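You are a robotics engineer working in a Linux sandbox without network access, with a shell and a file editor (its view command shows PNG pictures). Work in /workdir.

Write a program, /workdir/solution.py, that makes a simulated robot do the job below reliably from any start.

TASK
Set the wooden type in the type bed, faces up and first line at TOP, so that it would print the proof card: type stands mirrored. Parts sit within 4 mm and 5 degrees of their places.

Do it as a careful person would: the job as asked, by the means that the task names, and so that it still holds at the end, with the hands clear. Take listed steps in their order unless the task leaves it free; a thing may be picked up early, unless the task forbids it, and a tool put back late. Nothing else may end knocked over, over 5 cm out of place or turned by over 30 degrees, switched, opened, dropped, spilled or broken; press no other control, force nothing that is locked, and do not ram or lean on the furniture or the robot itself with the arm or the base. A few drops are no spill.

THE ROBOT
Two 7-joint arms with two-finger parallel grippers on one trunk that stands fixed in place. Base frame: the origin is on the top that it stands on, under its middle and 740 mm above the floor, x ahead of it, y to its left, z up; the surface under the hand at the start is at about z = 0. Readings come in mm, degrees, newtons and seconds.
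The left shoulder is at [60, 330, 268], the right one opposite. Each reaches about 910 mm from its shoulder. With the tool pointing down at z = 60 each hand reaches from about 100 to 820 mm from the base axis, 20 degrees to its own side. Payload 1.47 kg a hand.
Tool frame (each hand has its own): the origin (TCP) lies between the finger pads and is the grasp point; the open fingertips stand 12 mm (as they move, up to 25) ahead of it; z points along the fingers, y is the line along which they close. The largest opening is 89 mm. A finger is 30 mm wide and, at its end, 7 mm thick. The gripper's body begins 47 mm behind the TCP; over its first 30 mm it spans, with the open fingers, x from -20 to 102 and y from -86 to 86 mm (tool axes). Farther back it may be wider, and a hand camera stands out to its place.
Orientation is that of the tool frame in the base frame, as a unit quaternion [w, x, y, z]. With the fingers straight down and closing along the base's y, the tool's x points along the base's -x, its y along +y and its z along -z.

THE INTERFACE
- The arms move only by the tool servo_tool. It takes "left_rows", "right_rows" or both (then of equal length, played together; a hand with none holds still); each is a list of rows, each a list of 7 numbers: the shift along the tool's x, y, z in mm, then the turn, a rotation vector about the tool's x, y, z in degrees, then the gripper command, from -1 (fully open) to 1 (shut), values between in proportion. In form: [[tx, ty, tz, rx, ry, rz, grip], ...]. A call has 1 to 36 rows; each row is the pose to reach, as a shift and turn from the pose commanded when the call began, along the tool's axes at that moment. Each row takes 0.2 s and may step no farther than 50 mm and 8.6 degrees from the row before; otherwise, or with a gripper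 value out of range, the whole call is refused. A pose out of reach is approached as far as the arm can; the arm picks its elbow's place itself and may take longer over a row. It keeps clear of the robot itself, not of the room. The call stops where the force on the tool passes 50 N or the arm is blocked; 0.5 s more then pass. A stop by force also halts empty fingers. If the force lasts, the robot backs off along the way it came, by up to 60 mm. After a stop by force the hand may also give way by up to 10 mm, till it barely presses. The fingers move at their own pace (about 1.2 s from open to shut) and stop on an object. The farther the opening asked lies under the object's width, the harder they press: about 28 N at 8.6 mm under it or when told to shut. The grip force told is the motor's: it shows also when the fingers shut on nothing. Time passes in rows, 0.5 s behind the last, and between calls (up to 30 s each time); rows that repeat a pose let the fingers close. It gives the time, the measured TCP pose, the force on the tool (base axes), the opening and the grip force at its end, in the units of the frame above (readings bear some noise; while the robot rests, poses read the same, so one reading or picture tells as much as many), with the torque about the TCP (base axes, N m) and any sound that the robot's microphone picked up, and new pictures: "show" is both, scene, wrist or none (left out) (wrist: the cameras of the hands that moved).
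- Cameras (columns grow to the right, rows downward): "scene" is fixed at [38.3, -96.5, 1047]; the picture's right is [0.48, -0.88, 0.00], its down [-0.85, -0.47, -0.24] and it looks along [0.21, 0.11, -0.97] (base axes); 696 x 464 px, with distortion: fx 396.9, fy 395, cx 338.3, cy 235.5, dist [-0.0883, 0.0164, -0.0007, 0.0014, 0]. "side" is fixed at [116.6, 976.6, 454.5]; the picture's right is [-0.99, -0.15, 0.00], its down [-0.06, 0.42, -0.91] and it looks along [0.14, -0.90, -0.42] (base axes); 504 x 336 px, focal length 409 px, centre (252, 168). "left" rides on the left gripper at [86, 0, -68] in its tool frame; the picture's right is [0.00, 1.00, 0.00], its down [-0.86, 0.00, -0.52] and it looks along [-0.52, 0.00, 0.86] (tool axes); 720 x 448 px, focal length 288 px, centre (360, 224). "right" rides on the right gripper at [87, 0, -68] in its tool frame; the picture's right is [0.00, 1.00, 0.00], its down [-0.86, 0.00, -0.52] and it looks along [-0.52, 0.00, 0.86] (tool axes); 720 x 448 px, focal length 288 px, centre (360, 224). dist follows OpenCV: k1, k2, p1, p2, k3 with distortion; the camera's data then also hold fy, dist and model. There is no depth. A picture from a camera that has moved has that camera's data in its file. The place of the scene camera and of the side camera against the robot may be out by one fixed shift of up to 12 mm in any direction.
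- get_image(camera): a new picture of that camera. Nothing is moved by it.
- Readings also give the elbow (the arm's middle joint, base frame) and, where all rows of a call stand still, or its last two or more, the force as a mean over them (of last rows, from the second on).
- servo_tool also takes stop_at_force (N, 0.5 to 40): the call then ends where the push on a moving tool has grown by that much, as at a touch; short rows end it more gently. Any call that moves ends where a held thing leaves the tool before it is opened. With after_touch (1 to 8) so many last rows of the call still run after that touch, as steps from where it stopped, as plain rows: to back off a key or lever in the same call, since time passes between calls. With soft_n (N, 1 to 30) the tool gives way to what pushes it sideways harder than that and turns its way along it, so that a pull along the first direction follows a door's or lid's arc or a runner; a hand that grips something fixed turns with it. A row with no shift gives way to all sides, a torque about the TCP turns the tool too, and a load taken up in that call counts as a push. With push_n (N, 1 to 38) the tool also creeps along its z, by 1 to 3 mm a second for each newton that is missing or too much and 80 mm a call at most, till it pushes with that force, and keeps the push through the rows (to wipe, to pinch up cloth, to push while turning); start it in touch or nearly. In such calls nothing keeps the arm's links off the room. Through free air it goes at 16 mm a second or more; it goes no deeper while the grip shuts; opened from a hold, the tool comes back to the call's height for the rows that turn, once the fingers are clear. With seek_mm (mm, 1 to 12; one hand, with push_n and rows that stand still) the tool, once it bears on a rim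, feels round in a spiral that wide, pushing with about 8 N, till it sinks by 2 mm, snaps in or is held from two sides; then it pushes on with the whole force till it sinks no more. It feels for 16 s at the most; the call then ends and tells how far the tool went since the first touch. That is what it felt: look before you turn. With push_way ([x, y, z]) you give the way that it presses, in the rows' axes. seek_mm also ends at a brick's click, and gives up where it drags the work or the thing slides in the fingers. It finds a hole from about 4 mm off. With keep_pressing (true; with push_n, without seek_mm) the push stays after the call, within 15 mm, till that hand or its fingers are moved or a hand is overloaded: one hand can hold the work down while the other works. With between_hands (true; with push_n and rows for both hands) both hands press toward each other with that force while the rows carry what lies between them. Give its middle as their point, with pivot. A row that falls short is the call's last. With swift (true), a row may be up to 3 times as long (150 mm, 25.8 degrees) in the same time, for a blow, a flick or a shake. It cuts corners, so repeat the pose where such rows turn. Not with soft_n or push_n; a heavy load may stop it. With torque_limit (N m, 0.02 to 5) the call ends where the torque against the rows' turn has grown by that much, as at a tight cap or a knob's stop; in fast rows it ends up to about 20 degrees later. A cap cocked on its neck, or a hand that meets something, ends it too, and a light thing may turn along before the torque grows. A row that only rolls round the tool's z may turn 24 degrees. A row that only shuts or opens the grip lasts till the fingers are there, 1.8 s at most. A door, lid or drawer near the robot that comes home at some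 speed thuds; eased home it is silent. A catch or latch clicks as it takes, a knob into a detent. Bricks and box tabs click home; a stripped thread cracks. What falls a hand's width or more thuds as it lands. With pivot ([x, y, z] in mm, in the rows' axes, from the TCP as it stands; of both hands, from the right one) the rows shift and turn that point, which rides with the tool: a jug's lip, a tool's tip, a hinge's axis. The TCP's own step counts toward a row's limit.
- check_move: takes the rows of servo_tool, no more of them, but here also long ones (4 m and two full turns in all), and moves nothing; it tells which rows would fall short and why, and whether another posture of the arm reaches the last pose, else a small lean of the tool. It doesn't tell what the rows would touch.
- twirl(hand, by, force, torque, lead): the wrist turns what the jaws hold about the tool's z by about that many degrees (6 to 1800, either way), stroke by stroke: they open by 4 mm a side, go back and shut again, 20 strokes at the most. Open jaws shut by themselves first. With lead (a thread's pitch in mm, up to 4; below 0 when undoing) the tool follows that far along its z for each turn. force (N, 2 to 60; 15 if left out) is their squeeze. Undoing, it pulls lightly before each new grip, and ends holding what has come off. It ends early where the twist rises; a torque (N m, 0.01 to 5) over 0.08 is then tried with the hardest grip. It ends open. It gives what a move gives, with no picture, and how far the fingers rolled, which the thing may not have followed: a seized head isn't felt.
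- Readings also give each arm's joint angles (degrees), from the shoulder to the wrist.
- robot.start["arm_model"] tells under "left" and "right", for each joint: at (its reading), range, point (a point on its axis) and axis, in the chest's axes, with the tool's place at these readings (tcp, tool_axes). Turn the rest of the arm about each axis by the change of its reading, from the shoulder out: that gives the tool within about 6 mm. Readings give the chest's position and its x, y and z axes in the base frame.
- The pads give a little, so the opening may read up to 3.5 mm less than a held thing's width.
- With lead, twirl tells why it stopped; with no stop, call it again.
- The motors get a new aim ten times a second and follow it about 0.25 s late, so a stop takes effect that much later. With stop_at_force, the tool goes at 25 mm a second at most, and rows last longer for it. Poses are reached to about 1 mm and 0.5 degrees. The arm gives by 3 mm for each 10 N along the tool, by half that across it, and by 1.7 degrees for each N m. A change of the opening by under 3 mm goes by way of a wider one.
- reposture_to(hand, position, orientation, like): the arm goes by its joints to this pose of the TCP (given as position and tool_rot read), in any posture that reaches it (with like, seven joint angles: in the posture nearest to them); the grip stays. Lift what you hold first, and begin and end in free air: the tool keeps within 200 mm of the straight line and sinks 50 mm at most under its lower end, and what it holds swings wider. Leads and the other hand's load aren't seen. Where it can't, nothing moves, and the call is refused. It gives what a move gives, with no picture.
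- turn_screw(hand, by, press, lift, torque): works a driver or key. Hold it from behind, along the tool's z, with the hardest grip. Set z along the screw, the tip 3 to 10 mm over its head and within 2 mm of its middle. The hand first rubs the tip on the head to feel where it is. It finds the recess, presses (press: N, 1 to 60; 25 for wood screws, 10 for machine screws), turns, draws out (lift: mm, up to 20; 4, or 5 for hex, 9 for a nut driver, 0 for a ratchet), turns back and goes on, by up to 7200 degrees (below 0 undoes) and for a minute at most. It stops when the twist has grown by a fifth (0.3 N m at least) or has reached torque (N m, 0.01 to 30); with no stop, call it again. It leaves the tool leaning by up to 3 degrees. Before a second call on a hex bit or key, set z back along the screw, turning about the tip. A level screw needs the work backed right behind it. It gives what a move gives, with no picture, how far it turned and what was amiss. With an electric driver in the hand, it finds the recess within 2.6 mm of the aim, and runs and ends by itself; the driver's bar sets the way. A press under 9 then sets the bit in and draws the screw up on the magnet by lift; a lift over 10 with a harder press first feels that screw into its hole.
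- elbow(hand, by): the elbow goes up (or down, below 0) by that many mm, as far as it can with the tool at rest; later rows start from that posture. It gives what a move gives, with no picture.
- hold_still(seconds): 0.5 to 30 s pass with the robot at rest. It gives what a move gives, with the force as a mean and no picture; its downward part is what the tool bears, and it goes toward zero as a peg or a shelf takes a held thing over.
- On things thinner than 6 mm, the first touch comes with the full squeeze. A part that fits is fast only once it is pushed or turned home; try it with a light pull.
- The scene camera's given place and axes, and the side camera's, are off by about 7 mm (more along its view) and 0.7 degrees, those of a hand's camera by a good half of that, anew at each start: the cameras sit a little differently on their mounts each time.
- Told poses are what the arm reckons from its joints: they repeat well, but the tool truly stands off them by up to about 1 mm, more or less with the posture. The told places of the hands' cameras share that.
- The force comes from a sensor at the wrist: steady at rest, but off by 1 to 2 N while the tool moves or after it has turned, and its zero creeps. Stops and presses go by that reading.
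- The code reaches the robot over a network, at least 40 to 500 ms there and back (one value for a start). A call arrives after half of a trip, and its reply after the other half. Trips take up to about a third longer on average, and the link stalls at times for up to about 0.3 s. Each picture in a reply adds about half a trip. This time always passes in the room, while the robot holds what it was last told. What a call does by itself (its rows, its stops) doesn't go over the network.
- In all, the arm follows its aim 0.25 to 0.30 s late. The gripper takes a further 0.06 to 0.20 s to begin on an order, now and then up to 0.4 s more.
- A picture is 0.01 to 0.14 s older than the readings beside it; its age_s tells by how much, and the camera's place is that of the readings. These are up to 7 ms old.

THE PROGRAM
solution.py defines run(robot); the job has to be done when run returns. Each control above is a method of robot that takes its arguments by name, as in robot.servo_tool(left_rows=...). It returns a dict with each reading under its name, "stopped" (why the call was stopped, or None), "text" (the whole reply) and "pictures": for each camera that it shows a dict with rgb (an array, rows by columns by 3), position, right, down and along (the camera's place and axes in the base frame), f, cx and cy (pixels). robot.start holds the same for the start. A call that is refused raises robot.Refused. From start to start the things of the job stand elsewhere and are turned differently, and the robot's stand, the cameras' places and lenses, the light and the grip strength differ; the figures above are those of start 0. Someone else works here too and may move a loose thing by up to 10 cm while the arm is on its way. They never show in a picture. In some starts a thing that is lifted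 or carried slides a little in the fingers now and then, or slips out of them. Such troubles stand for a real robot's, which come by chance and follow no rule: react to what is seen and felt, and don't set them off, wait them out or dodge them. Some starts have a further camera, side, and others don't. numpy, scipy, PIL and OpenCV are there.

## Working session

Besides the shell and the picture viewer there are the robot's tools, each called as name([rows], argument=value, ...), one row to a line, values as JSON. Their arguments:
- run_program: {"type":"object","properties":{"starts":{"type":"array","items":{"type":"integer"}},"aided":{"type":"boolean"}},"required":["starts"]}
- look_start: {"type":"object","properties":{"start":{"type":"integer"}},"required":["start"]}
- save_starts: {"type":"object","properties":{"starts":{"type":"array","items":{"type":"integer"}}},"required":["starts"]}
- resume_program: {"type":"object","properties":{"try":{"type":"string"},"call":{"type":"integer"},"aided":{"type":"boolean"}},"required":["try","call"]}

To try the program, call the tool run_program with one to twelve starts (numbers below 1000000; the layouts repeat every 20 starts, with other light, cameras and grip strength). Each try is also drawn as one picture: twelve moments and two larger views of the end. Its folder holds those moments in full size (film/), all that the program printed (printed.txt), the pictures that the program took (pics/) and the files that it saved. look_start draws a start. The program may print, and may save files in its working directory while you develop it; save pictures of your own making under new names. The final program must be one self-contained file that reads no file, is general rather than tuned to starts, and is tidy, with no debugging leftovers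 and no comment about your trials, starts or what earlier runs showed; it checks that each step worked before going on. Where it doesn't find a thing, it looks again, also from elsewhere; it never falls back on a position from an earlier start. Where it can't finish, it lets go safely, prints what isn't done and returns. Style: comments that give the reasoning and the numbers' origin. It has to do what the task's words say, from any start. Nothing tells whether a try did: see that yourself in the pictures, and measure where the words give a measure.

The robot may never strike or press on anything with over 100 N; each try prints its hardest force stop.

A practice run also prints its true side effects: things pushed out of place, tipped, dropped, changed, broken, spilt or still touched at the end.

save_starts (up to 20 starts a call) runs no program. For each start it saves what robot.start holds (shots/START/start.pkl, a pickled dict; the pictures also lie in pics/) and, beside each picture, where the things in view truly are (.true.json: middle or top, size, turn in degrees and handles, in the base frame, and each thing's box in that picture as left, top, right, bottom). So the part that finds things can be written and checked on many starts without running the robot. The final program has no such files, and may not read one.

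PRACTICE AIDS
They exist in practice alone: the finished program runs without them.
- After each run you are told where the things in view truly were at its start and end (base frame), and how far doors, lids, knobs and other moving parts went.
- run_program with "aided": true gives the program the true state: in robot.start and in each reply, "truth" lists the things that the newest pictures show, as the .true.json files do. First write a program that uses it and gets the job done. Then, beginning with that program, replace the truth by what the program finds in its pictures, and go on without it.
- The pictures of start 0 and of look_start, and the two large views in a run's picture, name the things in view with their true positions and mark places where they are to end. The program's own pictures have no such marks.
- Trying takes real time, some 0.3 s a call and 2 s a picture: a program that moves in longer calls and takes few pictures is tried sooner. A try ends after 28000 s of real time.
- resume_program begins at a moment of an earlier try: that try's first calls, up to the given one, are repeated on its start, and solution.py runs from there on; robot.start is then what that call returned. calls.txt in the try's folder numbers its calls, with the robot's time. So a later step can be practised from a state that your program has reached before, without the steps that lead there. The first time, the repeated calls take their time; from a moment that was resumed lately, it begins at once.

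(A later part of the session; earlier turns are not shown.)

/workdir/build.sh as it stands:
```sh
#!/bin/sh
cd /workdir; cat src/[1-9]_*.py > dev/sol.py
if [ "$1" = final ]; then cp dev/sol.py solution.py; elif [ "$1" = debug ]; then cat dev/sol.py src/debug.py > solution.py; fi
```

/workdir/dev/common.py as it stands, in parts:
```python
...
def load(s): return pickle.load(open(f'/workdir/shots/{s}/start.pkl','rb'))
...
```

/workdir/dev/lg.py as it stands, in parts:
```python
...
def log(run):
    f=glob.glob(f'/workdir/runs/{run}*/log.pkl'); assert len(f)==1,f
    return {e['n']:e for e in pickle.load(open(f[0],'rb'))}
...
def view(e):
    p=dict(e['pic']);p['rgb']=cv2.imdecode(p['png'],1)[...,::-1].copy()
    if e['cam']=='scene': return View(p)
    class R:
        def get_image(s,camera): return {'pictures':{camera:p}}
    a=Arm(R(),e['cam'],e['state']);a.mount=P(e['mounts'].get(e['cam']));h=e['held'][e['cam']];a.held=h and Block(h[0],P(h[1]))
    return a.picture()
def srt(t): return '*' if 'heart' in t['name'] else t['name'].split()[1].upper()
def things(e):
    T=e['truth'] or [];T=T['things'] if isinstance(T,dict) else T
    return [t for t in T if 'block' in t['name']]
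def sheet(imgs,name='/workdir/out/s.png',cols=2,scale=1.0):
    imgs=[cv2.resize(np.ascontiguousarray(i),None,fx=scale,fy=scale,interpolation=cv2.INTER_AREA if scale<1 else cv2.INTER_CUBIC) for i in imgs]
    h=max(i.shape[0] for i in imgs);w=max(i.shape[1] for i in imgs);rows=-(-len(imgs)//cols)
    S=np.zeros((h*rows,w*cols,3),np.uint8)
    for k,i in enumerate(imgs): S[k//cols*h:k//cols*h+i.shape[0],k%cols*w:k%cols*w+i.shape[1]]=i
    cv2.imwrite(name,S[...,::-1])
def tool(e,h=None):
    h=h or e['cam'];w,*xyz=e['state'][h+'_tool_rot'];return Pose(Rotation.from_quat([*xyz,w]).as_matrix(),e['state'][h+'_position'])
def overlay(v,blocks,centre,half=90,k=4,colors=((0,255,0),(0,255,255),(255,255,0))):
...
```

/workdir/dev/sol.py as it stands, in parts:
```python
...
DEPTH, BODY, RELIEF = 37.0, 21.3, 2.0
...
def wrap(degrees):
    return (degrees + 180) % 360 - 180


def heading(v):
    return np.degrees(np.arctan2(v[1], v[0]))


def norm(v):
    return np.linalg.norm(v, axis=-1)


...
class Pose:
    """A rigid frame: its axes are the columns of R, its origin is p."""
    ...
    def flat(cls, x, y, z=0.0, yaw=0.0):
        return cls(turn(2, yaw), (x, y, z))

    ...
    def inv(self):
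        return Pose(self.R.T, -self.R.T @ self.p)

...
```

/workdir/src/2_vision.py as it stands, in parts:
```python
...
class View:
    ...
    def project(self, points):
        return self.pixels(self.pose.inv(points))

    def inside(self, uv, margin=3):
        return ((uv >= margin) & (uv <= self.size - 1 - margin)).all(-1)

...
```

run_program(starts=[200,202,203,206,207,209,211,212,215,218], aided=false)

```text
start 200: the program ran to its end; ended at 774 s after 446 calls; force stops 0; side effects: none; picture: runs/017_start200/film.png
truly, at the start (base frame, mm): letter c type block middle [114.0, -95.0, 12.0], turned 162.0 degrees; letter r type block middle [552.0, 415.0, 12.0], turned -176.0 degrees; letter a type block middle [264.0, -257.0, 12.0], turned -93.0 degrees; letter f type block middle [385.0, -190.0, 12.0], turned -124.0 degrees; letter t type block middle [435.0, 397.0, 12.0], turned 105.0 degrees; letter w type block middle [378.0, 329.0, 12.0], turned 9.0 degrees; letter i type block middle [135.0, 40.0, 12.0], turned -116.0 degrees; letter t type block middle [497.0, -134.0, 12.0], turned 158.0 degrees; letter h type block middle [428.0, 489.0, 12.0], turned 172.0 degrees; heart type block middle [175.0, 388.0, 12.0], turned 106.0 degrees; letter h type block middle [536.0, 15.0, 12.0], turned 78.0 degrees; letter e type block middle [204.0, 315.0, 12.0], turned 52.0 degrees; letter a type block middle [290.0, 336.0, 12.0], turned -36.0 degrees; letter r type block middle [114.0, 500.0, 12.0], turned 97.0 degrees; letter t type block middle [162.0, -270.0, 12.0], turned 96.0 degrees; proof card middle [625.0, 210.0, 107.0], turned -90.0 degrees
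truly, at the end (base frame, mm): letter c type block middle [389.0, 69.0, 18.0], turned -90.0 degrees; letter r type block middle [269.0, 163.0, 18.0], turned -90.0 degrees; letter a type block middle [269.0, 128.0, 18.0], turned -90.0 degrees; letter f type block middle [389.0, 166.0, 18.0], turned -90.0 degrees; letter t type block middle [389.0, 193.0, 18.0], turned -90.0 degrees; letter w type block middle [329.0, 74.0, 18.0], turned -90.0 degrees; letter i type block middle [329.0, 104.0, 18.0], turned -90.0 degrees; letter t type block middle [269.0, 193.0, 18.0], turned -90.0 degrees; letter h type block middle [269.0, 68.0, 18.0], turned -90.0 degrees; heart type block middle [329.0, 192.0, 18.0], turned -90.0 degrees; letter h type block middle [329.0, 156.0, 18.0], turned -90.0 degrees; letter e type block middle [269.0, 98.0, 18.0], turned -90.0 degrees; letter a type block middle [389.0, 136.0, 18.0], turned -90.0 degrees; letter r type block middle [389.0, 101.0, 18.0], turned -90.0 degrees; letter t type block middle [329.0, 126.0, 18.0], turned -90.0 degrees
The proof reads: CRAFT / WITH(heart) / HEART
The H has slipped out of the fingers.
The E has slipped out of the fingers.
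All lines are set and proofread.
real 907 s; BED (329.3, 130.7, -90.15)

start 202: the program ran to its end; ended at 615 s after 340 calls; force stops 0; side effects: none; picture: runs/017_start202/film.png
truly, at the start (base frame, mm): letter c type block middle [151.0, -189.0, 12.0], turned -42.0 degrees; letter r type block middle [146.0, 97.0, 12.0], turned 15.0 degrees; letter a type block middle [386.0, -429.0, 12.0], turned -27.0 degrees; letter f type block middle [225.0, -171.0, 12.0], turned 8.0 degrees; letter t type block middle [476.0, -189.0, 12.0], turned -54.0 degrees; letter w type block middle [391.0, 220.0, 12.0], turned 70.0 degrees; letter i type block middle [311.0, -178.0, 12.0], turned 123.0 degrees; letter t type block middle [156.0, -109.0, 12.0], turned -82.0 degrees; letter h type block middle [294.0, 210.0, 12.0], turned 121.0 degrees; heart type block middle [339.0, 333.0, 12.0], turned 52.0 degrees; letter h type block middle [354.0, -253.0, 12.0], turned -36.0 degrees; letter e type block middle [376.0, 156.0, 12.0], turned -5.0 degrees; letter a type block middle [470.0, 160.0, 12.0], turned -141.0 degrees; letter r type block middle [460.0, 288.0, 12.0], turned 125.0 degrees; letter t type block middle [386.0, -166.0, 12.0], turned -67.0 degrees; proof card middle [616.0, -45.0, 107.0], turned -91.0 degrees
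truly, at the end (base frame, mm): letter c type block middle [389.0, -81.0, 18.0], turned -90.0 degrees; letter r type block middle [269.0, 13.0, 18.0], turned -90.0 degrees; letter a type block middle [389.0, -16.0, 18.0], turned -90.0 degrees; letter f type block middle [389.0, 16.0, 18.0], turned -90.0 degrees; letter t type block middle [269.0, 43.0, 18.0], turned -90.0 degrees; letter w type block middle [329.0, -76.0, 18.0], turned -90.0 degrees; letter i type block middle [329.0, -46.0, 18.0], turned 90.0 degrees; letter t type block middle [329.0, -24.0, 18.0], turned -90.0 degrees; letter h type block middle [329.0, 6.0, 18.0], turned -90.0 degrees; heart type block middle [329.0, 42.0, 18.0], turned -90.0 degrees; letter h type block middle [269.0, -82.0, 18.0], turned -90.0 degrees; letter e type block middle [269.0, -52.0, 18.0], turned -90.0 degrees; letter a type block middle [269.0, -21.0, 18.0], turned -90.0 degrees; letter r type block middle [389.0, -49.0, 18.0], turned -90.0 degrees; letter t type block middle [389.0, 43.0, 18.0], turned -90.0 degrees
The proof reads: CRAFT / WITH(heart) / HEART
All lines are set and proofread.
real 728 s; BED (327.9, -20.4, -89.93)

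start 203: the program ran to its end; ended at 709 s after 397 calls; force stops 0; side effects: none; picture: runs/017_start203/film.png
truly, at the start (base frame, mm): letter c type block middle [302.0, -182.0, 12.0], turned 28.0 degrees; letter r type block middle [402.0, 436.0, 12.0], turned 165.0 degrees; letter a type block middle [239.0, -261.0, 12.0], turned 119.0 degrees; letter f type block middle [270.0, -38.0, 12.0], turned 55.0 degrees; letter t type block middle [493.0, 222.0, 12.0], turned 36.0 degrees; letter w type block middle [243.0, 503.0, 12.0], turned 104.0 degrees; letter i type block middle [298.0, -333.0, 12.0], turned -34.0 degrees; letter t type block middle [43.0, -103.0, 12.0], turned -28.0 degrees; letter h type block middle [218.0, 300.0, 12.0], turned 105.0 degrees; heart type block middle [166.0, 173.0, 12.0], turned -163.0 degrees; letter h type block middle [506.0, -238.0, 12.0], turned -40.0 degrees; letter e type block middle [498.0, 331.0, 12.0], turned 74.0 degrees; letter a type block middle [334.0, 317.0, 12.0], turned -8.0 degrees; letter r type block middle [605.0, 316.0, 12.0], turned -163.0 degrees; letter t type block middle [402.0, -82.0, 12.0], turned -19.0 degrees; proof card middle [575.0, 15.0, 107.0], turned -88.0 degrees
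truly, at the end (base frame, mm): letter c type block middle [389.0, 69.0, 18.0], turned -90.0 degrees; letter r type block middle [389.0, 101.0, 18.0], turned -90.0 degrees; letter a type block middle [269.0, 129.0, 18.0], turned -90.0 degrees; letter f type block middle [389.0, 166.0, 18.0], turned -90.0 degrees; letter t type block middle [329.0, 126.0, 18.0], turned -90.0 degrees; letter w type block middle [329.0, 73.0, 18.0], turned -90.0 degrees; letter i type block middle [329.0, 104.0, 18.0], turned 90.0 degrees; letter t type block middle [269.0, 193.0, 18.0], turned -90.0 degrees; letter h type block middle [329.0, 156.0, 18.0], turned -90.0 degrees; heart type block middle [329.0, 192.0, 18.0], turned -90.0 degrees; letter h type block middle [269.0, 68.0, 18.0], turned -90.0 degrees; letter e type block middle [269.0, 98.0, 18.0], turned -90.0 degrees; letter a type block middle [389.0, 135.0, 18.0], turned -90.0 degrees; letter r type block middle [269.0, 163.0, 18.0], turned -90.0 degrees; letter t type block middle [389.0, 193.0, 18.0], turned -90.0 degrees
The proof reads: CRAFT / WITH(heart) / HEART
All lines are set and proofread.
real 851 s; BED (328.8, 130.8, -89.79)

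start 206: the program ran to its end; ended at 758 s after 388 calls; force stops 0; side effects: none; picture: runs/017_start206/film.png
truly, at the start (base frame, mm): letter c type block middle [543.0, -367.0, 12.0], turned 82.0 degrees; letter r type block middle [166.0, -164.0, 12.0], turned 62.0 degrees; letter a type block middle [172.0, -530.0, 12.0], turned 11.0 degrees; letter f type block middle [410.0, -295.0, 12.0], turned -62.0 degrees; letter t type block middle [115.0, 161.0, 12.0], turned -92.0 degrees; letter w type block middle [368.0, 179.0, 12.0], turned 170.0 degrees; letter i type block middle [303.0, -576.0, 12.0], turned -113.0 degrees; letter t type block middle [179.0, -358.0, 12.0], turned -47.0 degrees; letter h type block middle [192.0, 166.0, 12.0], turned -154.0 degrees; heart type block middle [354.0, 15.0, 12.0], turned 8.0 degrees; letter h type block middle [190.0, -238.0, 12.0], turned -89.0 degrees; letter e type block middle [227.0, 46.0, 12.0], turned 87.0 degrees; letter a type block middle [143.0, 87.0, 12.0], turned -127.0 degrees; letter r type block middle [157.0, -64.0, 12.0], turned 54.0 degrees; letter t type block middle [310.0, -456.0, 12.0], turned 61.0 degrees; proof card middle [603.0, -125.0, 107.0], turned -97.0 degrees
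truly, at the end (base frame, mm): letter c type block middle [389.0, -231.0, 18.0], turned -90.0 degrees; letter r type block middle [269.0, -137.0, 18.0], turned -90.0 degrees; letter a type block middle [269.0, -171.0, 18.0], turned -90.0 degrees; letter f type block middle [389.0, -134.0, 18.0], turned -90.0 degrees; letter t type block middle [269.0, -107.0, 18.0], turned -90.0 degrees; letter w type block middle [329.0, -227.0, 18.0], turned -90.0 degrees; letter i type block middle [329.0, -196.0, 18.0], turned -90.0 degrees; letter t type block middle [329.0, -174.0, 18.0], turned -90.0 degrees; letter h type block middle [329.0, -144.0, 18.0], turned -90.0 degrees; heart type block middle [329.0, -108.0, 18.0], turned -90.0 degrees; letter h type block middle [269.0, -232.0, 18.0], turned -90.0 degrees; letter e type block middle [269.0, -202.0, 18.0], turned -90.0 degrees; letter a type block middle [389.0, -165.0, 18.0], turned -90.0 degrees; letter r type block middle [389.0, -199.0, 18.0], turned -90.0 degrees; letter t type block middle [389.0, -107.0, 18.0], turned -90.0 degrees
The proof reads: CRAFT / WITH(heart) / HEART
All lines are set and proofread.
real 856 s; BED (328.1, -169.9, -89.43)

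start 207: the program ran to its end; ended at 664 s after 372 calls; force stops 0; side effects: none; picture: runs/017_start207/film.png
truly, at the start (base frame, mm): letter c type block middle [97.0, 223.0, 12.0], turned 142.0 degrees; letter r type block middle [428.0, 337.0, 12.0], turned 105.0 degrees; letter a type block middle [256.0, -34.0, 12.0], turned 51.0 degrees; letter f type block middle [98.0, 70.0, 12.0], turned -4.0 degrees; letter t type block middle [196.0, 364.0, 12.0], turned -82.0 degrees; letter w type block middle [542.0, 362.0, 12.0], turned -147.0 degrees; letter i type block middle [267.0, 318.0, 12.0], turned 96.0 degrees; letter t type block middle [159.0, 267.0, 12.0], turned -45.0 degrees; letter h type block middle [478.0, 410.0, 12.0], turned -105.0 degrees; heart type block middle [389.0, 454.0, 12.0], turned -77.0 degrees; letter h type block middle [143.0, -6.0, 12.0], turned 65.0 degrees; letter e type block middle [629.0, 224.0, 12.0], turned -77.0 degrees; letter a type block middle [510.0, 236.0, 12.0], turned -77.0 degrees; letter r type block middle [573.0, 303.0, 12.0], turned -20.0 degrees; letter t type block middle [210.0, -117.0, 12.0], turned -179.0 degrees; proof card middle [473.0, -46.0, 107.0], turned -130.0 degrees
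truly, at the end (base frame, mm): letter c type block middle [324.0, 57.0, 18.0], turned -135.0 degrees; letter r type block middle [347.0, 79.0, 18.0], turned -135.0 degrees; letter a type block middle [371.0, 104.0, 18.0], turned -135.0 degrees; letter f type block middle [392.0, 125.0, 18.0], turned -135.0 degrees; letter t type block middle [327.0, 229.0, 18.0], turned -135.0 degrees; letter w type block middle [285.0, 102.0, 18.0], turned -135.0 degrees; letter i type block middle [306.0, 124.0, 18.0], turned 45.0 degrees; letter t type block middle [322.0, 139.0, 18.0], turned -135.0 degrees; letter h type block middle [239.0, 141.0, 18.0], turned -135.0 degrees; heart type block middle [368.0, 186.0, 18.0], turned -135.0 degrees; letter h type block middle [343.0, 161.0, 18.0], turned -135.0 degrees; letter e type block middle [259.0, 162.0, 18.0], turned -135.0 degrees; letter a type block middle [282.0, 184.0, 18.0], turned -135.0 degrees; letter r type block middle [305.0, 208.0, 18.0], turned -135.0 degrees; letter t type block middle [412.0, 144.0, 18.0], turned -135.0 degrees
The proof reads: CRAFT / WITH(heart) / HEART
All lines are set and proofread.
real 847 s; BED (325.2, 141.1, -134.91)

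start 209: the program ran to its end; ended at 645 s after 357 calls; force stops 0; side effects: none; picture: runs/017_start209/film.png
truly, at the start (base frame, mm): letter c type block middle [263.0, -21.0, 12.0], turned 94.0 degrees; letter r type block middle [346.0, 137.0, 12.0], turned -147.0 degrees; letter a type block middle [313.0, -410.0, 12.0], turned -99.0 degrees; letter f type block middle [332.0, -344.0, 12.0], turned 19.0 degrees; letter t type block middle [462.0, -136.0, 12.0], turned -96.0 degrees; letter w type block middle [339.0, 48.0, 12.0], turned 9.0 degrees; letter i type block middle [203.0, -321.0, 12.0], turned 127.0 degrees; letter t type block middle [153.0, -394.0, 12.0], turned -127.0 degrees; letter h type block middle [346.0, -13.0, 12.0], turned 110.0 degrees; heart type block middle [269.0, 85.0, 12.0], turned 38.0 degrees; letter h type block middle [574.0, -421.0, 12.0], turned 117.0 degrees; letter e type block middle [484.0, -9.0, 12.0], turned 126.0 degrees; letter a type block middle [478.0, 164.0, 12.0], turned 130.0 degrees; letter r type block middle [580.0, 16.0, 12.0], turned -43.0 degrees; letter t type block middle [310.0, -552.0, 12.0], turned -145.0 degrees; proof card middle [594.0, -199.0, 107.0], turned -90.0 degrees
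truly, at the end (base frame, mm): letter c type block middle [389.0, -231.0, 18.0], turned -90.0 degrees; letter r type block middle [389.0, -199.0, 18.0], turned -90.0 degrees; letter a type block middle [389.0, -165.0, 18.0], turned -89.0 degrees; letter f type block middle [389.0, -134.0, 18.0], turned -90.0 degrees; letter t type block middle [389.0, -107.0, 18.0], turned -90.0 degrees; letter w type block middle [329.0, -227.0, 18.0], turned -90.0 degrees; letter i type block middle [329.0, -196.0, 18.0], turned 90.0 degrees; letter t type block middle [329.0, -174.0, 18.0], turned -90.0 degrees; letter h type block middle [269.0, -232.0, 18.0], turned -90.0 degrees; heart type block middle [329.0, -108.0, 18.0], turned -90.0 degrees; letter h type block middle [329.0, -144.0, 18.0], turned -90.0 degrees; letter e type block middle [269.0, -202.0, 18.0], turned -90.0 degrees; letter a type block middle [269.0, -172.0, 18.0], turned -90.0 degrees; letter r type block middle [269.0, -137.0, 18.0], turned -90.0 degrees; letter t type block middle [269.0, -107.0, 18.0], turned -90.0 degrees
The proof reads: CRAFT / WITH(heart) / HEART
All lines are set and proofread.
real 823 s; BED (329.3, -170.1, -89.57)

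start 211: the program ran to its end; ended at 663 s after 375 calls; force stops 0; side effects: none; picture: runs/017_start211/film.png
truly, at the start (base frame, mm): letter c type block middle [507.0, -212.0, 12.0], turned 58.0 degrees; letter r type block middle [160.0, 111.0, 12.0], turned 30.0 degrees; letter a type block middle [261.0, -357.0, 12.0], turned -81.0 degrees; letter f type block middle [386.0, -124.0, 12.0], turned 30.0 degrees; letter t type block middle [379.0, 180.0, 12.0], turned 117.0 degrees; letter w type block middle [318.0, 248.0, 12.0], turned 90.0 degrees; letter i type block middle [58.0, -170.0, 12.0], turned 140.0 degrees; letter t type block middle [289.0, -244.0, 12.0], turned -37.0 degrees; letter h type block middle [175.0, 203.0, 12.0], turned -134.0 degrees; heart type block middle [198.0, 386.0, 12.0], turned -168.0 degrees; letter h type block middle [321.0, -153.0, 12.0], turned 41.0 degrees; letter e type block middle [148.0, 49.0, 12.0], turned -132.0 degrees; letter a type block middle [324.0, 455.0, 12.0], turned 67.0 degrees; letter r type block middle [248.0, 200.0, 12.0], turned 10.0 degrees; letter t type block middle [127.0, -27.0, 12.0], turned -16.0 degrees; proof card middle [571.0, 88.0, 107.0], turned -77.0 degrees
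truly, at the end (base frame, mm): letter c type block middle [389.0, -31.0, 18.0], turned -90.0 degrees; letter r type block middle [269.0, 63.0, 18.0], turned -90.0 degrees; letter a type block middle [269.0, 29.0, 18.0], turned -90.0 degrees; letter f type block middle [389.0, 66.0, 18.0], turned -90.0 degrees; letter t type block middle [329.0, 26.0, 18.0], turned -90.0 degrees; letter w type block middle [329.0, -26.0, 18.0], turned -90.0 degrees; letter i type block middle [329.0, 4.0, 18.0], turned 90.0 degrees; letter t type block middle [269.0, 93.0, 18.0], turned -90.0 degrees; letter h type block middle [329.0, 56.0, 18.0], turned -90.0 degrees; heart type block middle [329.0, 92.0, 18.0], turned -90.0 degrees; letter h type block middle [269.0, -32.0, 18.0], turned -90.0 degrees; letter e type block middle [269.0, -2.0, 18.0], turned -90.0 degrees; letter a type block middle [389.0, 36.0, 18.0], turned -90.0 degrees; letter r type block middle [389.0, 1.0, 18.0], turned -90.0 degrees; letter t type block middle [389.0, 93.0, 18.0], turned -90.0 degrees
The proof reads: CRAFT / WITH(heart) / HEART
All lines are set and proofread.
real 845 s; BED (329.0, 29.4, -89.92)

start 212: the program ran to its end; ended at 1081 s after 517 calls; force stops 0; side effects: none; picture: runs/017_start212/film.png
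truly, at the start (base frame, mm): letter c type block middle [84.0, -196.0, 12.0], turned -60.0 degrees; letter r type block middle [482.0, 111.0, 12.0], turned -76.0 degrees; letter a type block middle [425.0, -510.0, 12.0], turned 5.0 degrees; letter f type block middle [312.0, -287.0, 12.0], turned -159.0 degrees; letter t type block middle [241.0, 344.0, 12.0], turned -26.0 degrees; letter w type block middle [405.0, 202.0, 12.0], turned 97.0 degrees; letter i type block middle [396.0, -406.0, 12.0], turned -82.0 degrees; letter t type block middle [3.0, -421.0, 12.0], turned 119.0 degrees; letter h type block middle [127.0, 5.0, 12.0], turned 83.0 degrees; heart type block middle [164.0, 260.0, 12.0], turned -58.0 degrees; letter h type block middle [267.0, -420.0, 12.0], turned 82.0 degrees; letter e type block middle [84.0, -131.0, 12.0], turned 152.0 degrees; letter a type block middle [92.0, 151.0, 12.0], turned 105.0 degrees; letter r type block middle [414.0, 124.0, 12.0], turned 105.0 degrees; letter t type block middle [519.0, -363.0, 12.0], turned -174.0 degrees; proof card middle [564.0, -121.0, 107.0], turned -84.0 degrees
truly, at the end (base frame, mm): letter c type block middle [339.0, -181.0, 18.0], turned -90.0 degrees; letter r type block middle [219.0, -87.0, 18.0], turned -90.0 degrees; letter a type block middle [339.0, -116.0, 18.0], turned -90.0 degrees; letter f type block middle [339.0, -84.0, 18.0], turned -90.0 degrees; letter t type block middle [279.0, -124.0, 18.0], turned -90.0 degrees; letter w type block middle [279.0, -177.0, 18.0], turned -90.0 degrees; letter i type block middle [279.0, -146.0, 18.0], turned -90.0 degrees; letter t type block middle [219.0, -57.0, 18.0], turned -90.0 degrees; letter h type block middle [219.0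, -182.0, 18.0], turned -90.0 degrees; heart type block middle [279.0, -58.0, 18.0], turned -90.0 degrees; letter h type block middle [279.0, -94.0, 18.0], turned -90.0 degrees; letter e type block middle [219.0, -152.0, 18.0], turned -90.0 degrees; letter a type block middle [219.0, -120.0, 18.0], turned -90.0 degrees; letter r type block middle [339.0, -149.0, 18.0], turned -90.0 degrees; letter t type block middle [339.0, -57.0, 18.0], turned -90.0 degrees
The proof reads: CRAFT / WITH(heart) / HEART
The R has slipped out of the fingers.
The W has slipped out of the fingers.
All lines are set and proofread.
real 1135 s; BED (280.7, -119.3, -89.56)

start 215: the program ran to its end; ended at 648 s after 357 calls; force stops 0; side effects: none; picture: runs/017_start215/film.png
truly, at the start (base frame, mm): letter c type block middle [184.0, -233.0, 12.0], turned 179.0 degrees; letter r type block middle [233.0, 183.0, 12.0], turned 150.0 degrees; letter a type block middle [442.0, -368.0, 12.0], turned -77.0 degrees; letter f type block middle [212.0, -574.0, 12.0], turned -106.0 degrees; letter t type block middle [463.0, -16.0, 12.0], turned -21.0 degrees; letter w type block middle [337.0, 111.0, 12.0], turned -141.0 degrees; letter i type block middle [145.0, -546.0, 12.0], turned 12.0 degrees; letter t type block middle [467.0, -229.0, 12.0], turned -56.0 degrees; letter h type block middle [129.0, -25.0, 12.0], turned 58.0 degrees; heart type block middle [433.0, 68.0, 12.0], turned -70.0 degrees; letter h type block middle [180.0, -436.0, 12.0], turned -152.0 degrees; letter e type block middle [474.0, -131.0, 12.0], turned 0.0 degrees; letter a type block middle [197.0, -32.0, 12.0], turned 2.0 degrees; letter r type block middle [313.0, 31.0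, 12.0], turned -163.0 degrees; letter t type block middle [249.0, -326.0, 12.0], turned 28.0 degrees; proof card middle [598.0, -135.0, 107.0], turned -91.0 degrees
truly, at the end (base frame, mm): letter c type block middle [389.0, -231.0, 18.0], turned -90.0 degrees; letter r type block middle [389.0, -199.0, 18.0], turned -90.0 degrees; letter a type block middle [389.0, -165.0, 18.0], turned -90.0 degrees; letter f type block middle [389.0, -134.0, 18.0], turned -90.0 degrees; letter t type block middle [269.0, -107.0, 18.0], turned -90.0 degrees; letter w type block middle [329.0, -227.0, 18.0], turned -90.0 degrees; letter i type block middle [329.0, -196.0, 18.0], turned 90.0 degrees; letter t type block middle [389.0, -107.0, 18.0], turned -90.0 degrees; letter h type block middle [329.0, -144.0, 18.0], turned -90.0 degrees; heart type block middle [329.0, -108.0, 18.0], turned -90.0 degrees; letter h type block middle [269.0, -232.0, 18.0], turned -90.0 degrees; letter e type block middle [269.0, -202.0, 18.0], turned -90.0 degrees; letter a type block middle [269.0, -171.0, 18.0], turned -90.0 degrees; letter r type block middle [269.0, -137.0, 18.0], turned -90.0 degrees; letter t type block middle [329.0, -174.0, 18.0], turned -90.0 degrees
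The proof reads: CRAFT / WITH(heart) / HEART
All lines are set and proofread.
real 761 s; BED (329.4, -170.2, -90.4)

start 218: the program ran to its end; ended at 713 s after 405 calls; force stops 0; side effects: none; picture: runs/017_start218/film.png
truly, at the start (base frame, mm): letter c type block middle [326.0, -177.0, 12.0], turned 27.0 degrees; letter r type block middle [459.0, 385.0, 12.0], turned 179.0 degrees; letter a type block middle [547.0, -174.0, 12.0], turned -46.0 degrees; letter f type block middle [192.0, -225.0, 12.0], turned 12.0 degrees; letter t type block middle [414.0, 228.0, 12.0], turned 68.0 degrees; letter w type block middle [267.0, 495.0, 12.0], turned 17.0 degrees; letter i type block middle [192.0, -359.0, 12.0], turned -141.0 degrees; letter t type block middle [200.0, -147.0, 12.0], turned 79.0 degrees; letter h type block middle [417.0, 301.0, 12.0], turned -162.0 degrees; heart type block middle [355.0, 350.0, 12.0], turned -66.0 degrees; letter h type block middle [442.0, -159.0, 12.0], turned -169.0 degrees; letter e type block middle [169.0, 33.0, 12.0], turned -64.0 degrees; letter a type block middle [154.0, -39.0, 12.0], turned 64.0 degrees; letter r type block middle [484.0, 81.0, 12.0], turned 78.0 degrees; letter t type block middle [345.0, -282.0, 12.0], turned 38.0 degrees; proof card middle [614.0, 66.0, 107.0], turned -91.0 degrees
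truly, at the end (base frame, mm): letter c type block middle [389.0, -31.0, 18.0], turned -90.0 degrees; letter r type block middle [269.0, 63.0, 18.0], turned -90.0 degrees; letter a type block middle [389.0, 36.0, 18.0], turned -90.0 degrees; letter f type block middle [389.0, 66.0, 18.0], turned -90.0 degrees; letter t type block middle [269.0, 93.0, 18.0], turned -90.0 degrees; letter w type block middle [329.0, -28.0, 18.0], turned -90.0 degrees; letter i type block middle [329.0, 4.0, 18.0], turned -90.0 degrees; letter t type block middle [329.0, 26.0, 18.0], turned -90.0 degrees; letter h type block middle [329.0, 56.0, 18.0], turned -90.0 degrees; heart type block middle [329.0, 92.0, 18.0], turned -90.0 degrees; letter h type block middle [269.0, -32.0, 18.0], turned -90.0 degrees; letter e type block middle [269.0, -2.0, 18.0], turned -90.0 degrees; letter a type block middle [269.0, 30.0, 18.0], turned -90.0 degrees; letter r type block middle [389.0, 1.0, 18.0], turned -90.0 degrees; letter t type block middle [389.0, 93.0, 18.0], turned -90.0 degrees
The proof reads: CRAFT / WITH(heart) / HEART
The C has slipped out of the fingers.
The W has slipped out of the fingers.
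All lines are set and proofread.
real 896 s; BED (328.9, 30.7, -89.68)
```

View /workdir/runs/017_start212/film.png

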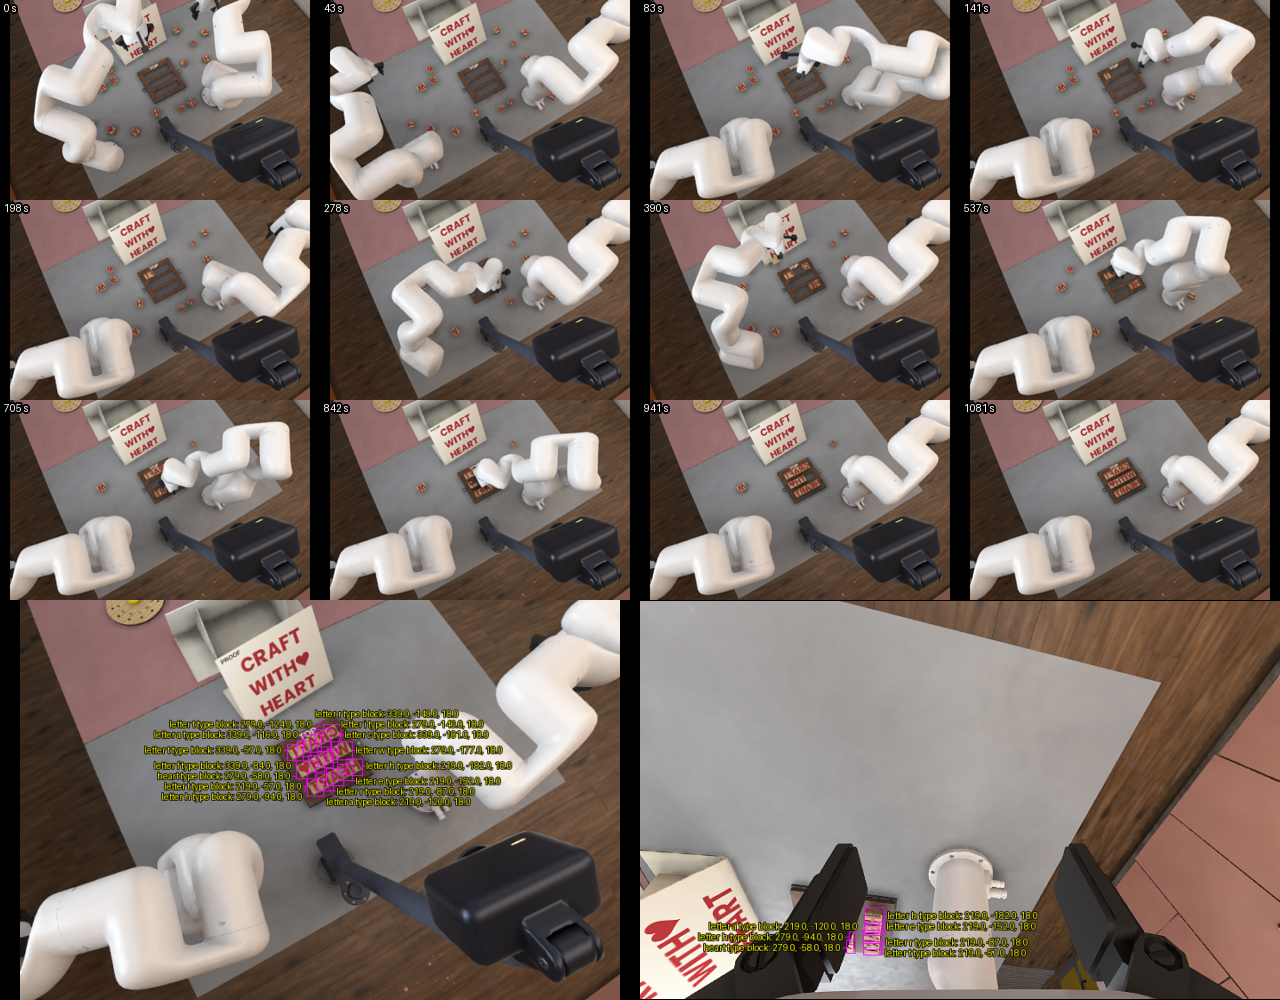

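```bash
cd /workdir; for d in runs/017_*; do echo "$d: $(grep -c 'pic' $d/trace.txt) pics; $(grep -E '^(survey)' $d/trace.txt | grep -o 'card mid [^m]*') ; first: $(grep -m4 ' pic ' $d/trace.txt | tr -s ' \n' ' '); REF $(grep -c REFUSED $d/trace.txt) NOROUTE $(grep -c NOROUTE $d/trace.txt) put_in-false $(grep -E '^put_in' $d/trace.txt | grep -c False) take-false $(grep -E '^take\(' $d/trace.txt | grep -c '= False')"; done; cat runs/017_start212/printed.txt
```

```text
runs/017_start200: 75 pics; card mid [621.9 204.7   0. ]@-92.5  ; first:  #11 pic scene #16 pic left #26 pic right #29 pic right ; REF 0 NOROUTE 0 put_in-false 0 take-false 0
runs/017_start202: 62 pics; card mid [615.4 -48.4   0. ]@-92.8  ; first:  #11 pic scene #16 pic left #21 pic left #24 pic left ; REF 0 NOROUTE 0 put_in-false 0 take-false 0
runs/017_start203: 68 pics; card mid [576.3  17.4   0. ]@-88.0  ; first:  #10 pic scene #15 pic left #20 pic left #23 pic left ; REF 0 NOROUTE 0 put_in-false 0 take-false 0
runs/017_start206: 65 pics; card mid [ 605.6 -126.6    0. ]@-96.5  ; first:  #9 pic scene #14 pic left #23 pic right #28 pic right ; REF 0 NOROUTE 0 put_in-false 0 take-false 0
runs/017_start207: 63 pics; card mid [469.  -45.5   0. ]@-130.3  ; first:  #11 pic scene #16 pic left #21 pic left #24 pic left ; REF 0 NOROUTE 3 put_in-false 0 take-false 0
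runs/017_start209: 62 pics; card mid [ 594.5 -201.1    0. ]@-90.5  ; first:  #10 pic scene #15 pic left #18 pic left #21 pic left ; REF 0 NOROUTE 1 put_in-false 0 take-false 0
runs/017_start211: 66 pics; card mid [567.5  84.1   0. ]@-77.5  ; first:  #8 pic scene #13 pic left #18 pic left #21 pic left ; REF 0 NOROUTE 1 put_in-false 0 take-false 0
runs/017_start212: 83 pics; card mid [ 564.7 -120.1    0. ]@-84.0  ; first:  #11 pic scene #16 pic left #19 pic left #22 pic left ; REF 0 NOROUTE 8 put_in-false 0 take-false 0
runs/017_start215: 62 pics; card mid [ 598.3 -137.9    0. ]@-91.3  ; first:  #10 pic scene #15 pic left #18 pic left #21 pic left ; REF 0 NOROUTE 0 put_in-false 0 take-false 0
runs/017_start218: 73 pics; card mid [608.9  70.8   0. ]@-89.5  ; first:  #9 pic scene #14 pic left #19 pic left #22 pic left ; REF 0 NOROUTE 0 put_in-false 0 take-false 0
The proof reads: CRAFT / WITH(heart) / HEART
The R has slipped out of the fingers.
The W has slipped out of the fingers.
All lines are set and proofread.
real 1135 s; BED (280.7, -119.3, -89.56)
```

```bash
cd /workdir/dev; cat > t23.py <<'E'
from lg import *
C=[]
for d in sorted(glob.glob('/workdir/runs/01[046]*'))[:30]:
    L=pickle.load(open(d+'/log.pkl','rb'))
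    for e in L:
        if e['cam']=='scene': continue
        for t in things(e):
            if srt(t)=='I' and abs(t['centre'][2]-12)<1.5:
                p=Pose.flat(*t['centre'][:2],BODY/2,t['yaw']);eye=p.inv(np.array(e['pic']['position']))
                if norm(eye)<175 and norm(eye[:2])>60: C.append((heading(eye),norm(eye),e,p))
ims=[]
for a in range(-180,180,30):
    c=[x for x in C if abs(wrap(x[0]-a))<15]
    c=[x for x in sorted(c,key=lambda x:x[1]) if view(x[2]).inside(view(x[2]).project(x[3].p),50)][:1]
    for h,n,e,p in c:
        im=overlay(view(e),[],p.p,half=55,k=3);cv2.putText(im,f'{h:.0f}',(5,20),0,0.7,(255,255,0),2);ims.append(im)
sheet(ims,cols=4)
E
python t23.py
```

```text
(no output)
```

View /workdir/out/s.png

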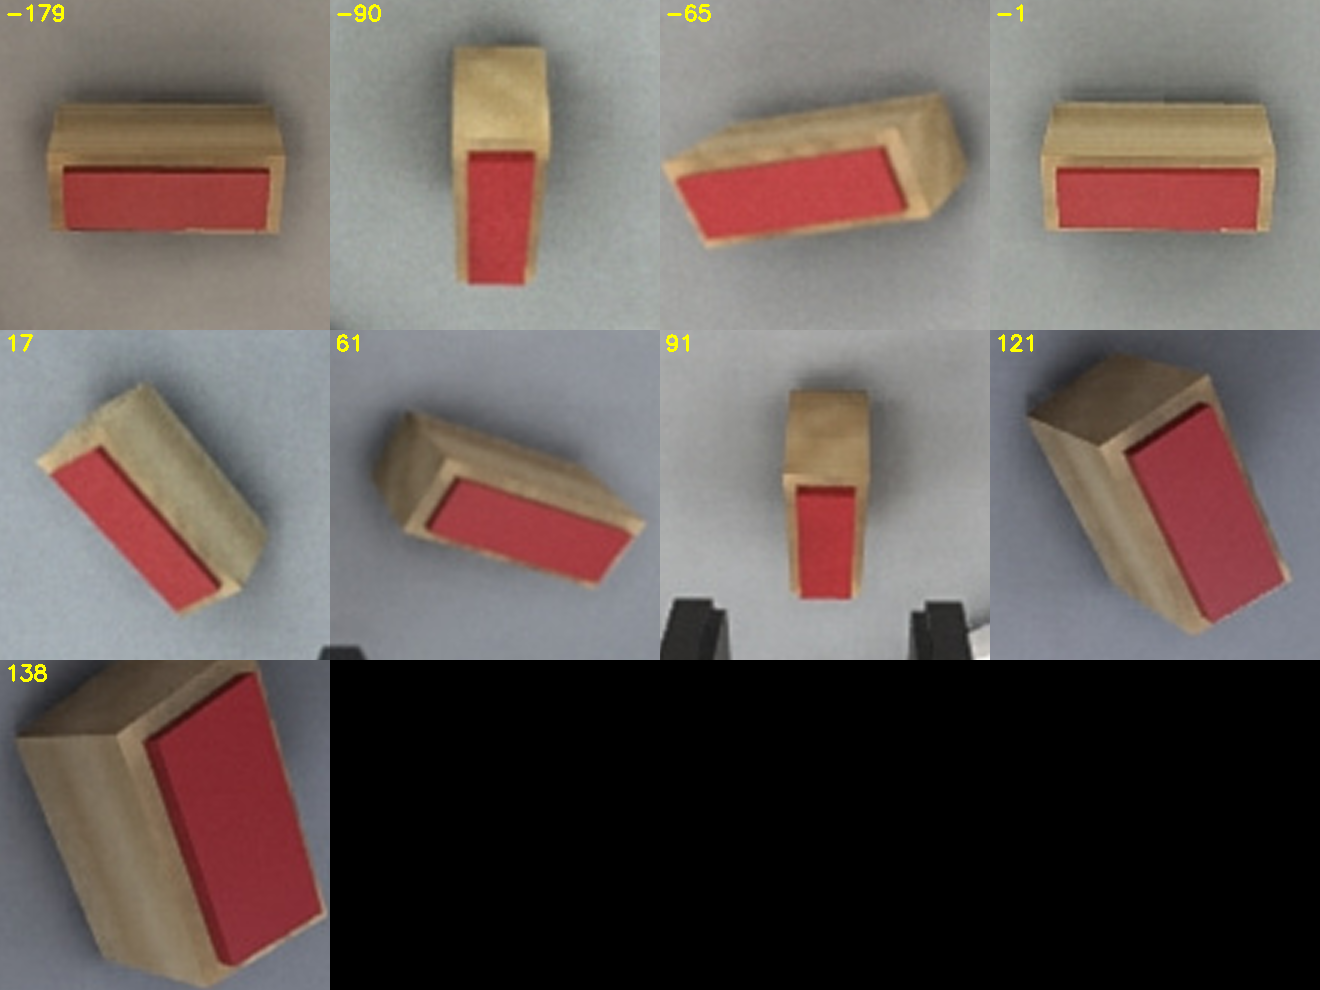

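```bash
cd /workdir; rm -rf src_c6; cp -r src src_017; ./build.sh final; python -c "import ast,sys; ast.parse(open('solution.py').read())"; grep -nEi 'open\(|pickle|truth|debug|trial|\bruns?\b|\bstarts?\b.*#|#.*\bstarts?\b|layout|print\(' solution.py; echo; grep -nE '#' solution.py | sed 's/^\([0-9]*\):.*# /\1 /' | cut -c1-150
```

```text
29:# heart).  Rings run anticlockwise round the ink; '|' begins a counter.
756:    Letters run together or fall apart in a coarse picture, so they aren't cut out:
809:# robot.start['arm_model'] with all joints turned to zero: each joint's offset
1014:        """Run through tool poses; False if the arm was stopped or fell short."""
1092:    """A line's places from left to right.  Type stands mirrored, so the text runs from right to left.
1599:        print('The proof reads:', named(' / '.join(room.lines)))
1800:        print(f'The {named(arm.held.sort)} has slipped out of the fingers.')
1939:def run(robot):
1944:        print('All lines are set and proofread.')
1948:        print(f'Not finished: {why}. Not set:', ', '.join(unset) or 'anything')

20 ---------------------------------------------------------------- the things
21 Sizes are measured on the things themselves: outlines in close pictures,
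22 heights by touch, a block's depth by the opening of the fingers.
24 A block's frame: origin in the middle of its wooden body, z out of the face,
25 y toward the head of the letter, x along the line.
28 Outlines of the raised faces, mirrored as they stand on the blocks ('*' is the
29 heart).  Rings run anticlockwise round the ink; '|' begins a counter.
47 The bed's frame: origin on the table under the middle line, y toward TOP,
48 x to the right as TOP is read.
53 a slot is this much longer than its line of type
54 the bed is screwed to the middle of the table
56 The card's frame: origin in the middle of its stand's front edge, x as it is
57 read, y level and to its back.  It shows the lines enlarged.
59 from that edge to the foot of the printed face
61 middles of the lines, up the slope
221 ------------------------------------------------------------------- seeing
223 Mixes of red, green and blue that are zero on anything grey.  INK is also
224 about zero on wood, and PINE on ink.  BROWN falls from the bed's frame to its
225 steel floor, whether that shines or lies in shadow.
353 Faces are compared on a patch that holds the widest one in any turn.
436 Side i is seen and side j isn't.  The raised face hides the far edge of the top.
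482 grain alone stays under 4 levels
506 Cauchy weights shed false edges
559 Edges are only worth fitting where a stroke (8 mm) is several pixels wide.
564 A half-hidden face can pass for another where it is only a dozen pixels high.
585 From behind, the face still shows its red walls.
612 By how much wood, or ink, would match the pixel better than what is known.
648 A box looks much the same after quarter turns, so those are tried as well.
761 Thin strokes lose their colour but stay dark, so ink is what is darker than the paper and near something red.
767 print is the mirror image of type
769 Each letter has its price, or a row of I's would do for any other.
772 gain, text and middles of the best row that ends at each column
796 The card faces the robot from somewhere within its reach.
802 The lines are centred and closely set, so every letter implies the same
803 middle of the card, unless one is hidden or misread.
807 ---------------------------------------------------------------- the robot
809 robot.start['arm_model'] with all joints turned to zero: each joint's offset
810 from the one before.  They turn about z and y by turns.  The left arm is the
811 right one mirrored, so its z joints read with the other sign.
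815 The joints' ranges less a reserve: near an end the arm swings its elbow out by itself.
832 The right arm's links in their joints' frames, and the camera mast between
833 the arms, from their silhouettes in the fixed cameras.  The bulge round the
834 column's foot is the space that check_move keeps the hand out of.
898 rows count from the commanded pose, which isn't told
900 how the camera really sits, once that is measured
901 out of the scene camera's way
902 where it stands while the other arm works
903 the block in the fingers, with its pose in the tool's frame
956 With the elbow's axis level, joint 3 is at zero and joints 1 and 2 can be read off the upper arm.
994 the arm lags by a row and would cut the corner
1000 Past half a turn the rotation vector has to go on growing, not jump to the other way round.
1017 Far from the call's first pose a small turn changes the rotation vector by much.
1063 the present posture still serves, and every path is checked beforehand
1074 ----------------------------------------------------------------- planning
1076 from its column the arm is nearly straight, and less sure
1077 over a grip: the block then shows ahead of the fingertips
1078 How far the fingertips go past a block's middle.  At LEVEL they stay 2 mm over the
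1079 rim when the block is home; at SHALLOW they pass over the rim beside a block on the table.
1117 Aiming 1 mm past the wall makes sure of touching it, with about 3 N.
1137 A pitched finger leads with a corner, which is kept at the depth and near the block's middle.
1140 Beside the column the hand comes in on a slant, under the bulge round its foot.
1143 where it is to be set, or
1144 the block's own direction that is to point up on the table
1145 the least slack that it was planned with
1156 what was tried in vain
1158 ---- what the pictures show
1193 It may have been pushed along its line since.
1210 One too many of a sort means that a block is seen where somebody has moved it to.
1236 A block shows 300 to 2200 square mm, less if it lies on others.
1239 Patches of the table's edge, the floor or furniture don't have 25 mm of grey table round them.
1245 ---- the state of the forme
1258 an H's bar is only 0.2 mm off its middle, which just the closest look shows
1291 The gap is too short, so the neighbour that is more out of place has to be set again.
1301 ---- room to move
1311 The fingertips are known to a millimetre, the hand's bulkier parts to a few.
1316 unlike a block, it doesn't yield to a finger's corner
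1330 past the table's far edge the arm stays high, over whatever stands on the next one
1333 the cameras' mounts leave its place uncertain by up to 12 mm
1342 An arm that already stands too close to something may still leave.
1348 turn in the open ring between the robot's own body and the card
1360 ---- grips
1366 Shut 4 mm a side past the block's width, the pads would show a neighbour that they catch too.
1372 The fingers are wider than some blocks, and mustn't stand out over the neighbour.
1376 an I is the same upside down
1383 Tilting the block into the slot takes a few more degrees of the wrist.
1411 the fingers' other corner will lead, and has to stay off the table
1435 Room for open fingers all round, and for the whole hand beside the card and the robot.
1443 A block that is left on its side should face away from the arm, which can then turn it up.
1481 Brushing a loose neighbour by a hair does no harm, if there is no better way.
1494 ------------------------------------------------------------------ the job
1496 of a carried block's foot: 9 mm over the type in the bed
1514 the arm that is out over the table
1515 the block that has just been measured from all sides
1517 ---- getting about
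1536 Above the card nothing but the robot is in the way, and it keeps clear of itself.
1552 ---- looking
1584 A hand camera behind the fingers, tipped up to look ahead under them.
1626 The mount is out by about 4 mm and 0.4 degrees.
1652 The scene camera is out by up to 20 mm on the table; the bed shows by how much.
1672 A tilted block can pass for a flat one in a single picture, so that isn't gone by.
1686 A block scores about 0.8 against the table and half that against other wood; it can't float.
1705 one may have been misread; any fair view now corrects that
1730 an I is too narrow to show its pitch
1733 The ink of set type behind it can make a wrong place match a little better.
1737 Light and shade change its seeming distance by up to 2 mm, so only its line of sight is believed.
1738 On that line it lies where the grip left it, within 0.8 mm, or lower: it slides the way its weight pulls.
1746 ---- handling
1764 something is there, but not as it was
1782 A block that is caught askew only comes square to the pads as it is lifted.
1839 On a rim it would stay 6 mm higher and press with 15 N.
1849 It goes in 4 mm short of its neighbour and is then pushed up to it.
1852 the last block of a line first has to get between its neighbours
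1863 rubbing on the slot's wall can end the first push early
1884 a sighting would have replaced it
1896 A block takes a step or two, a fallen one half a dozen.
1912 Something that is believed may be wrong, so all loose things are looked for anew.
1945 whatever went wrong, the hands still have to let go and leave
```

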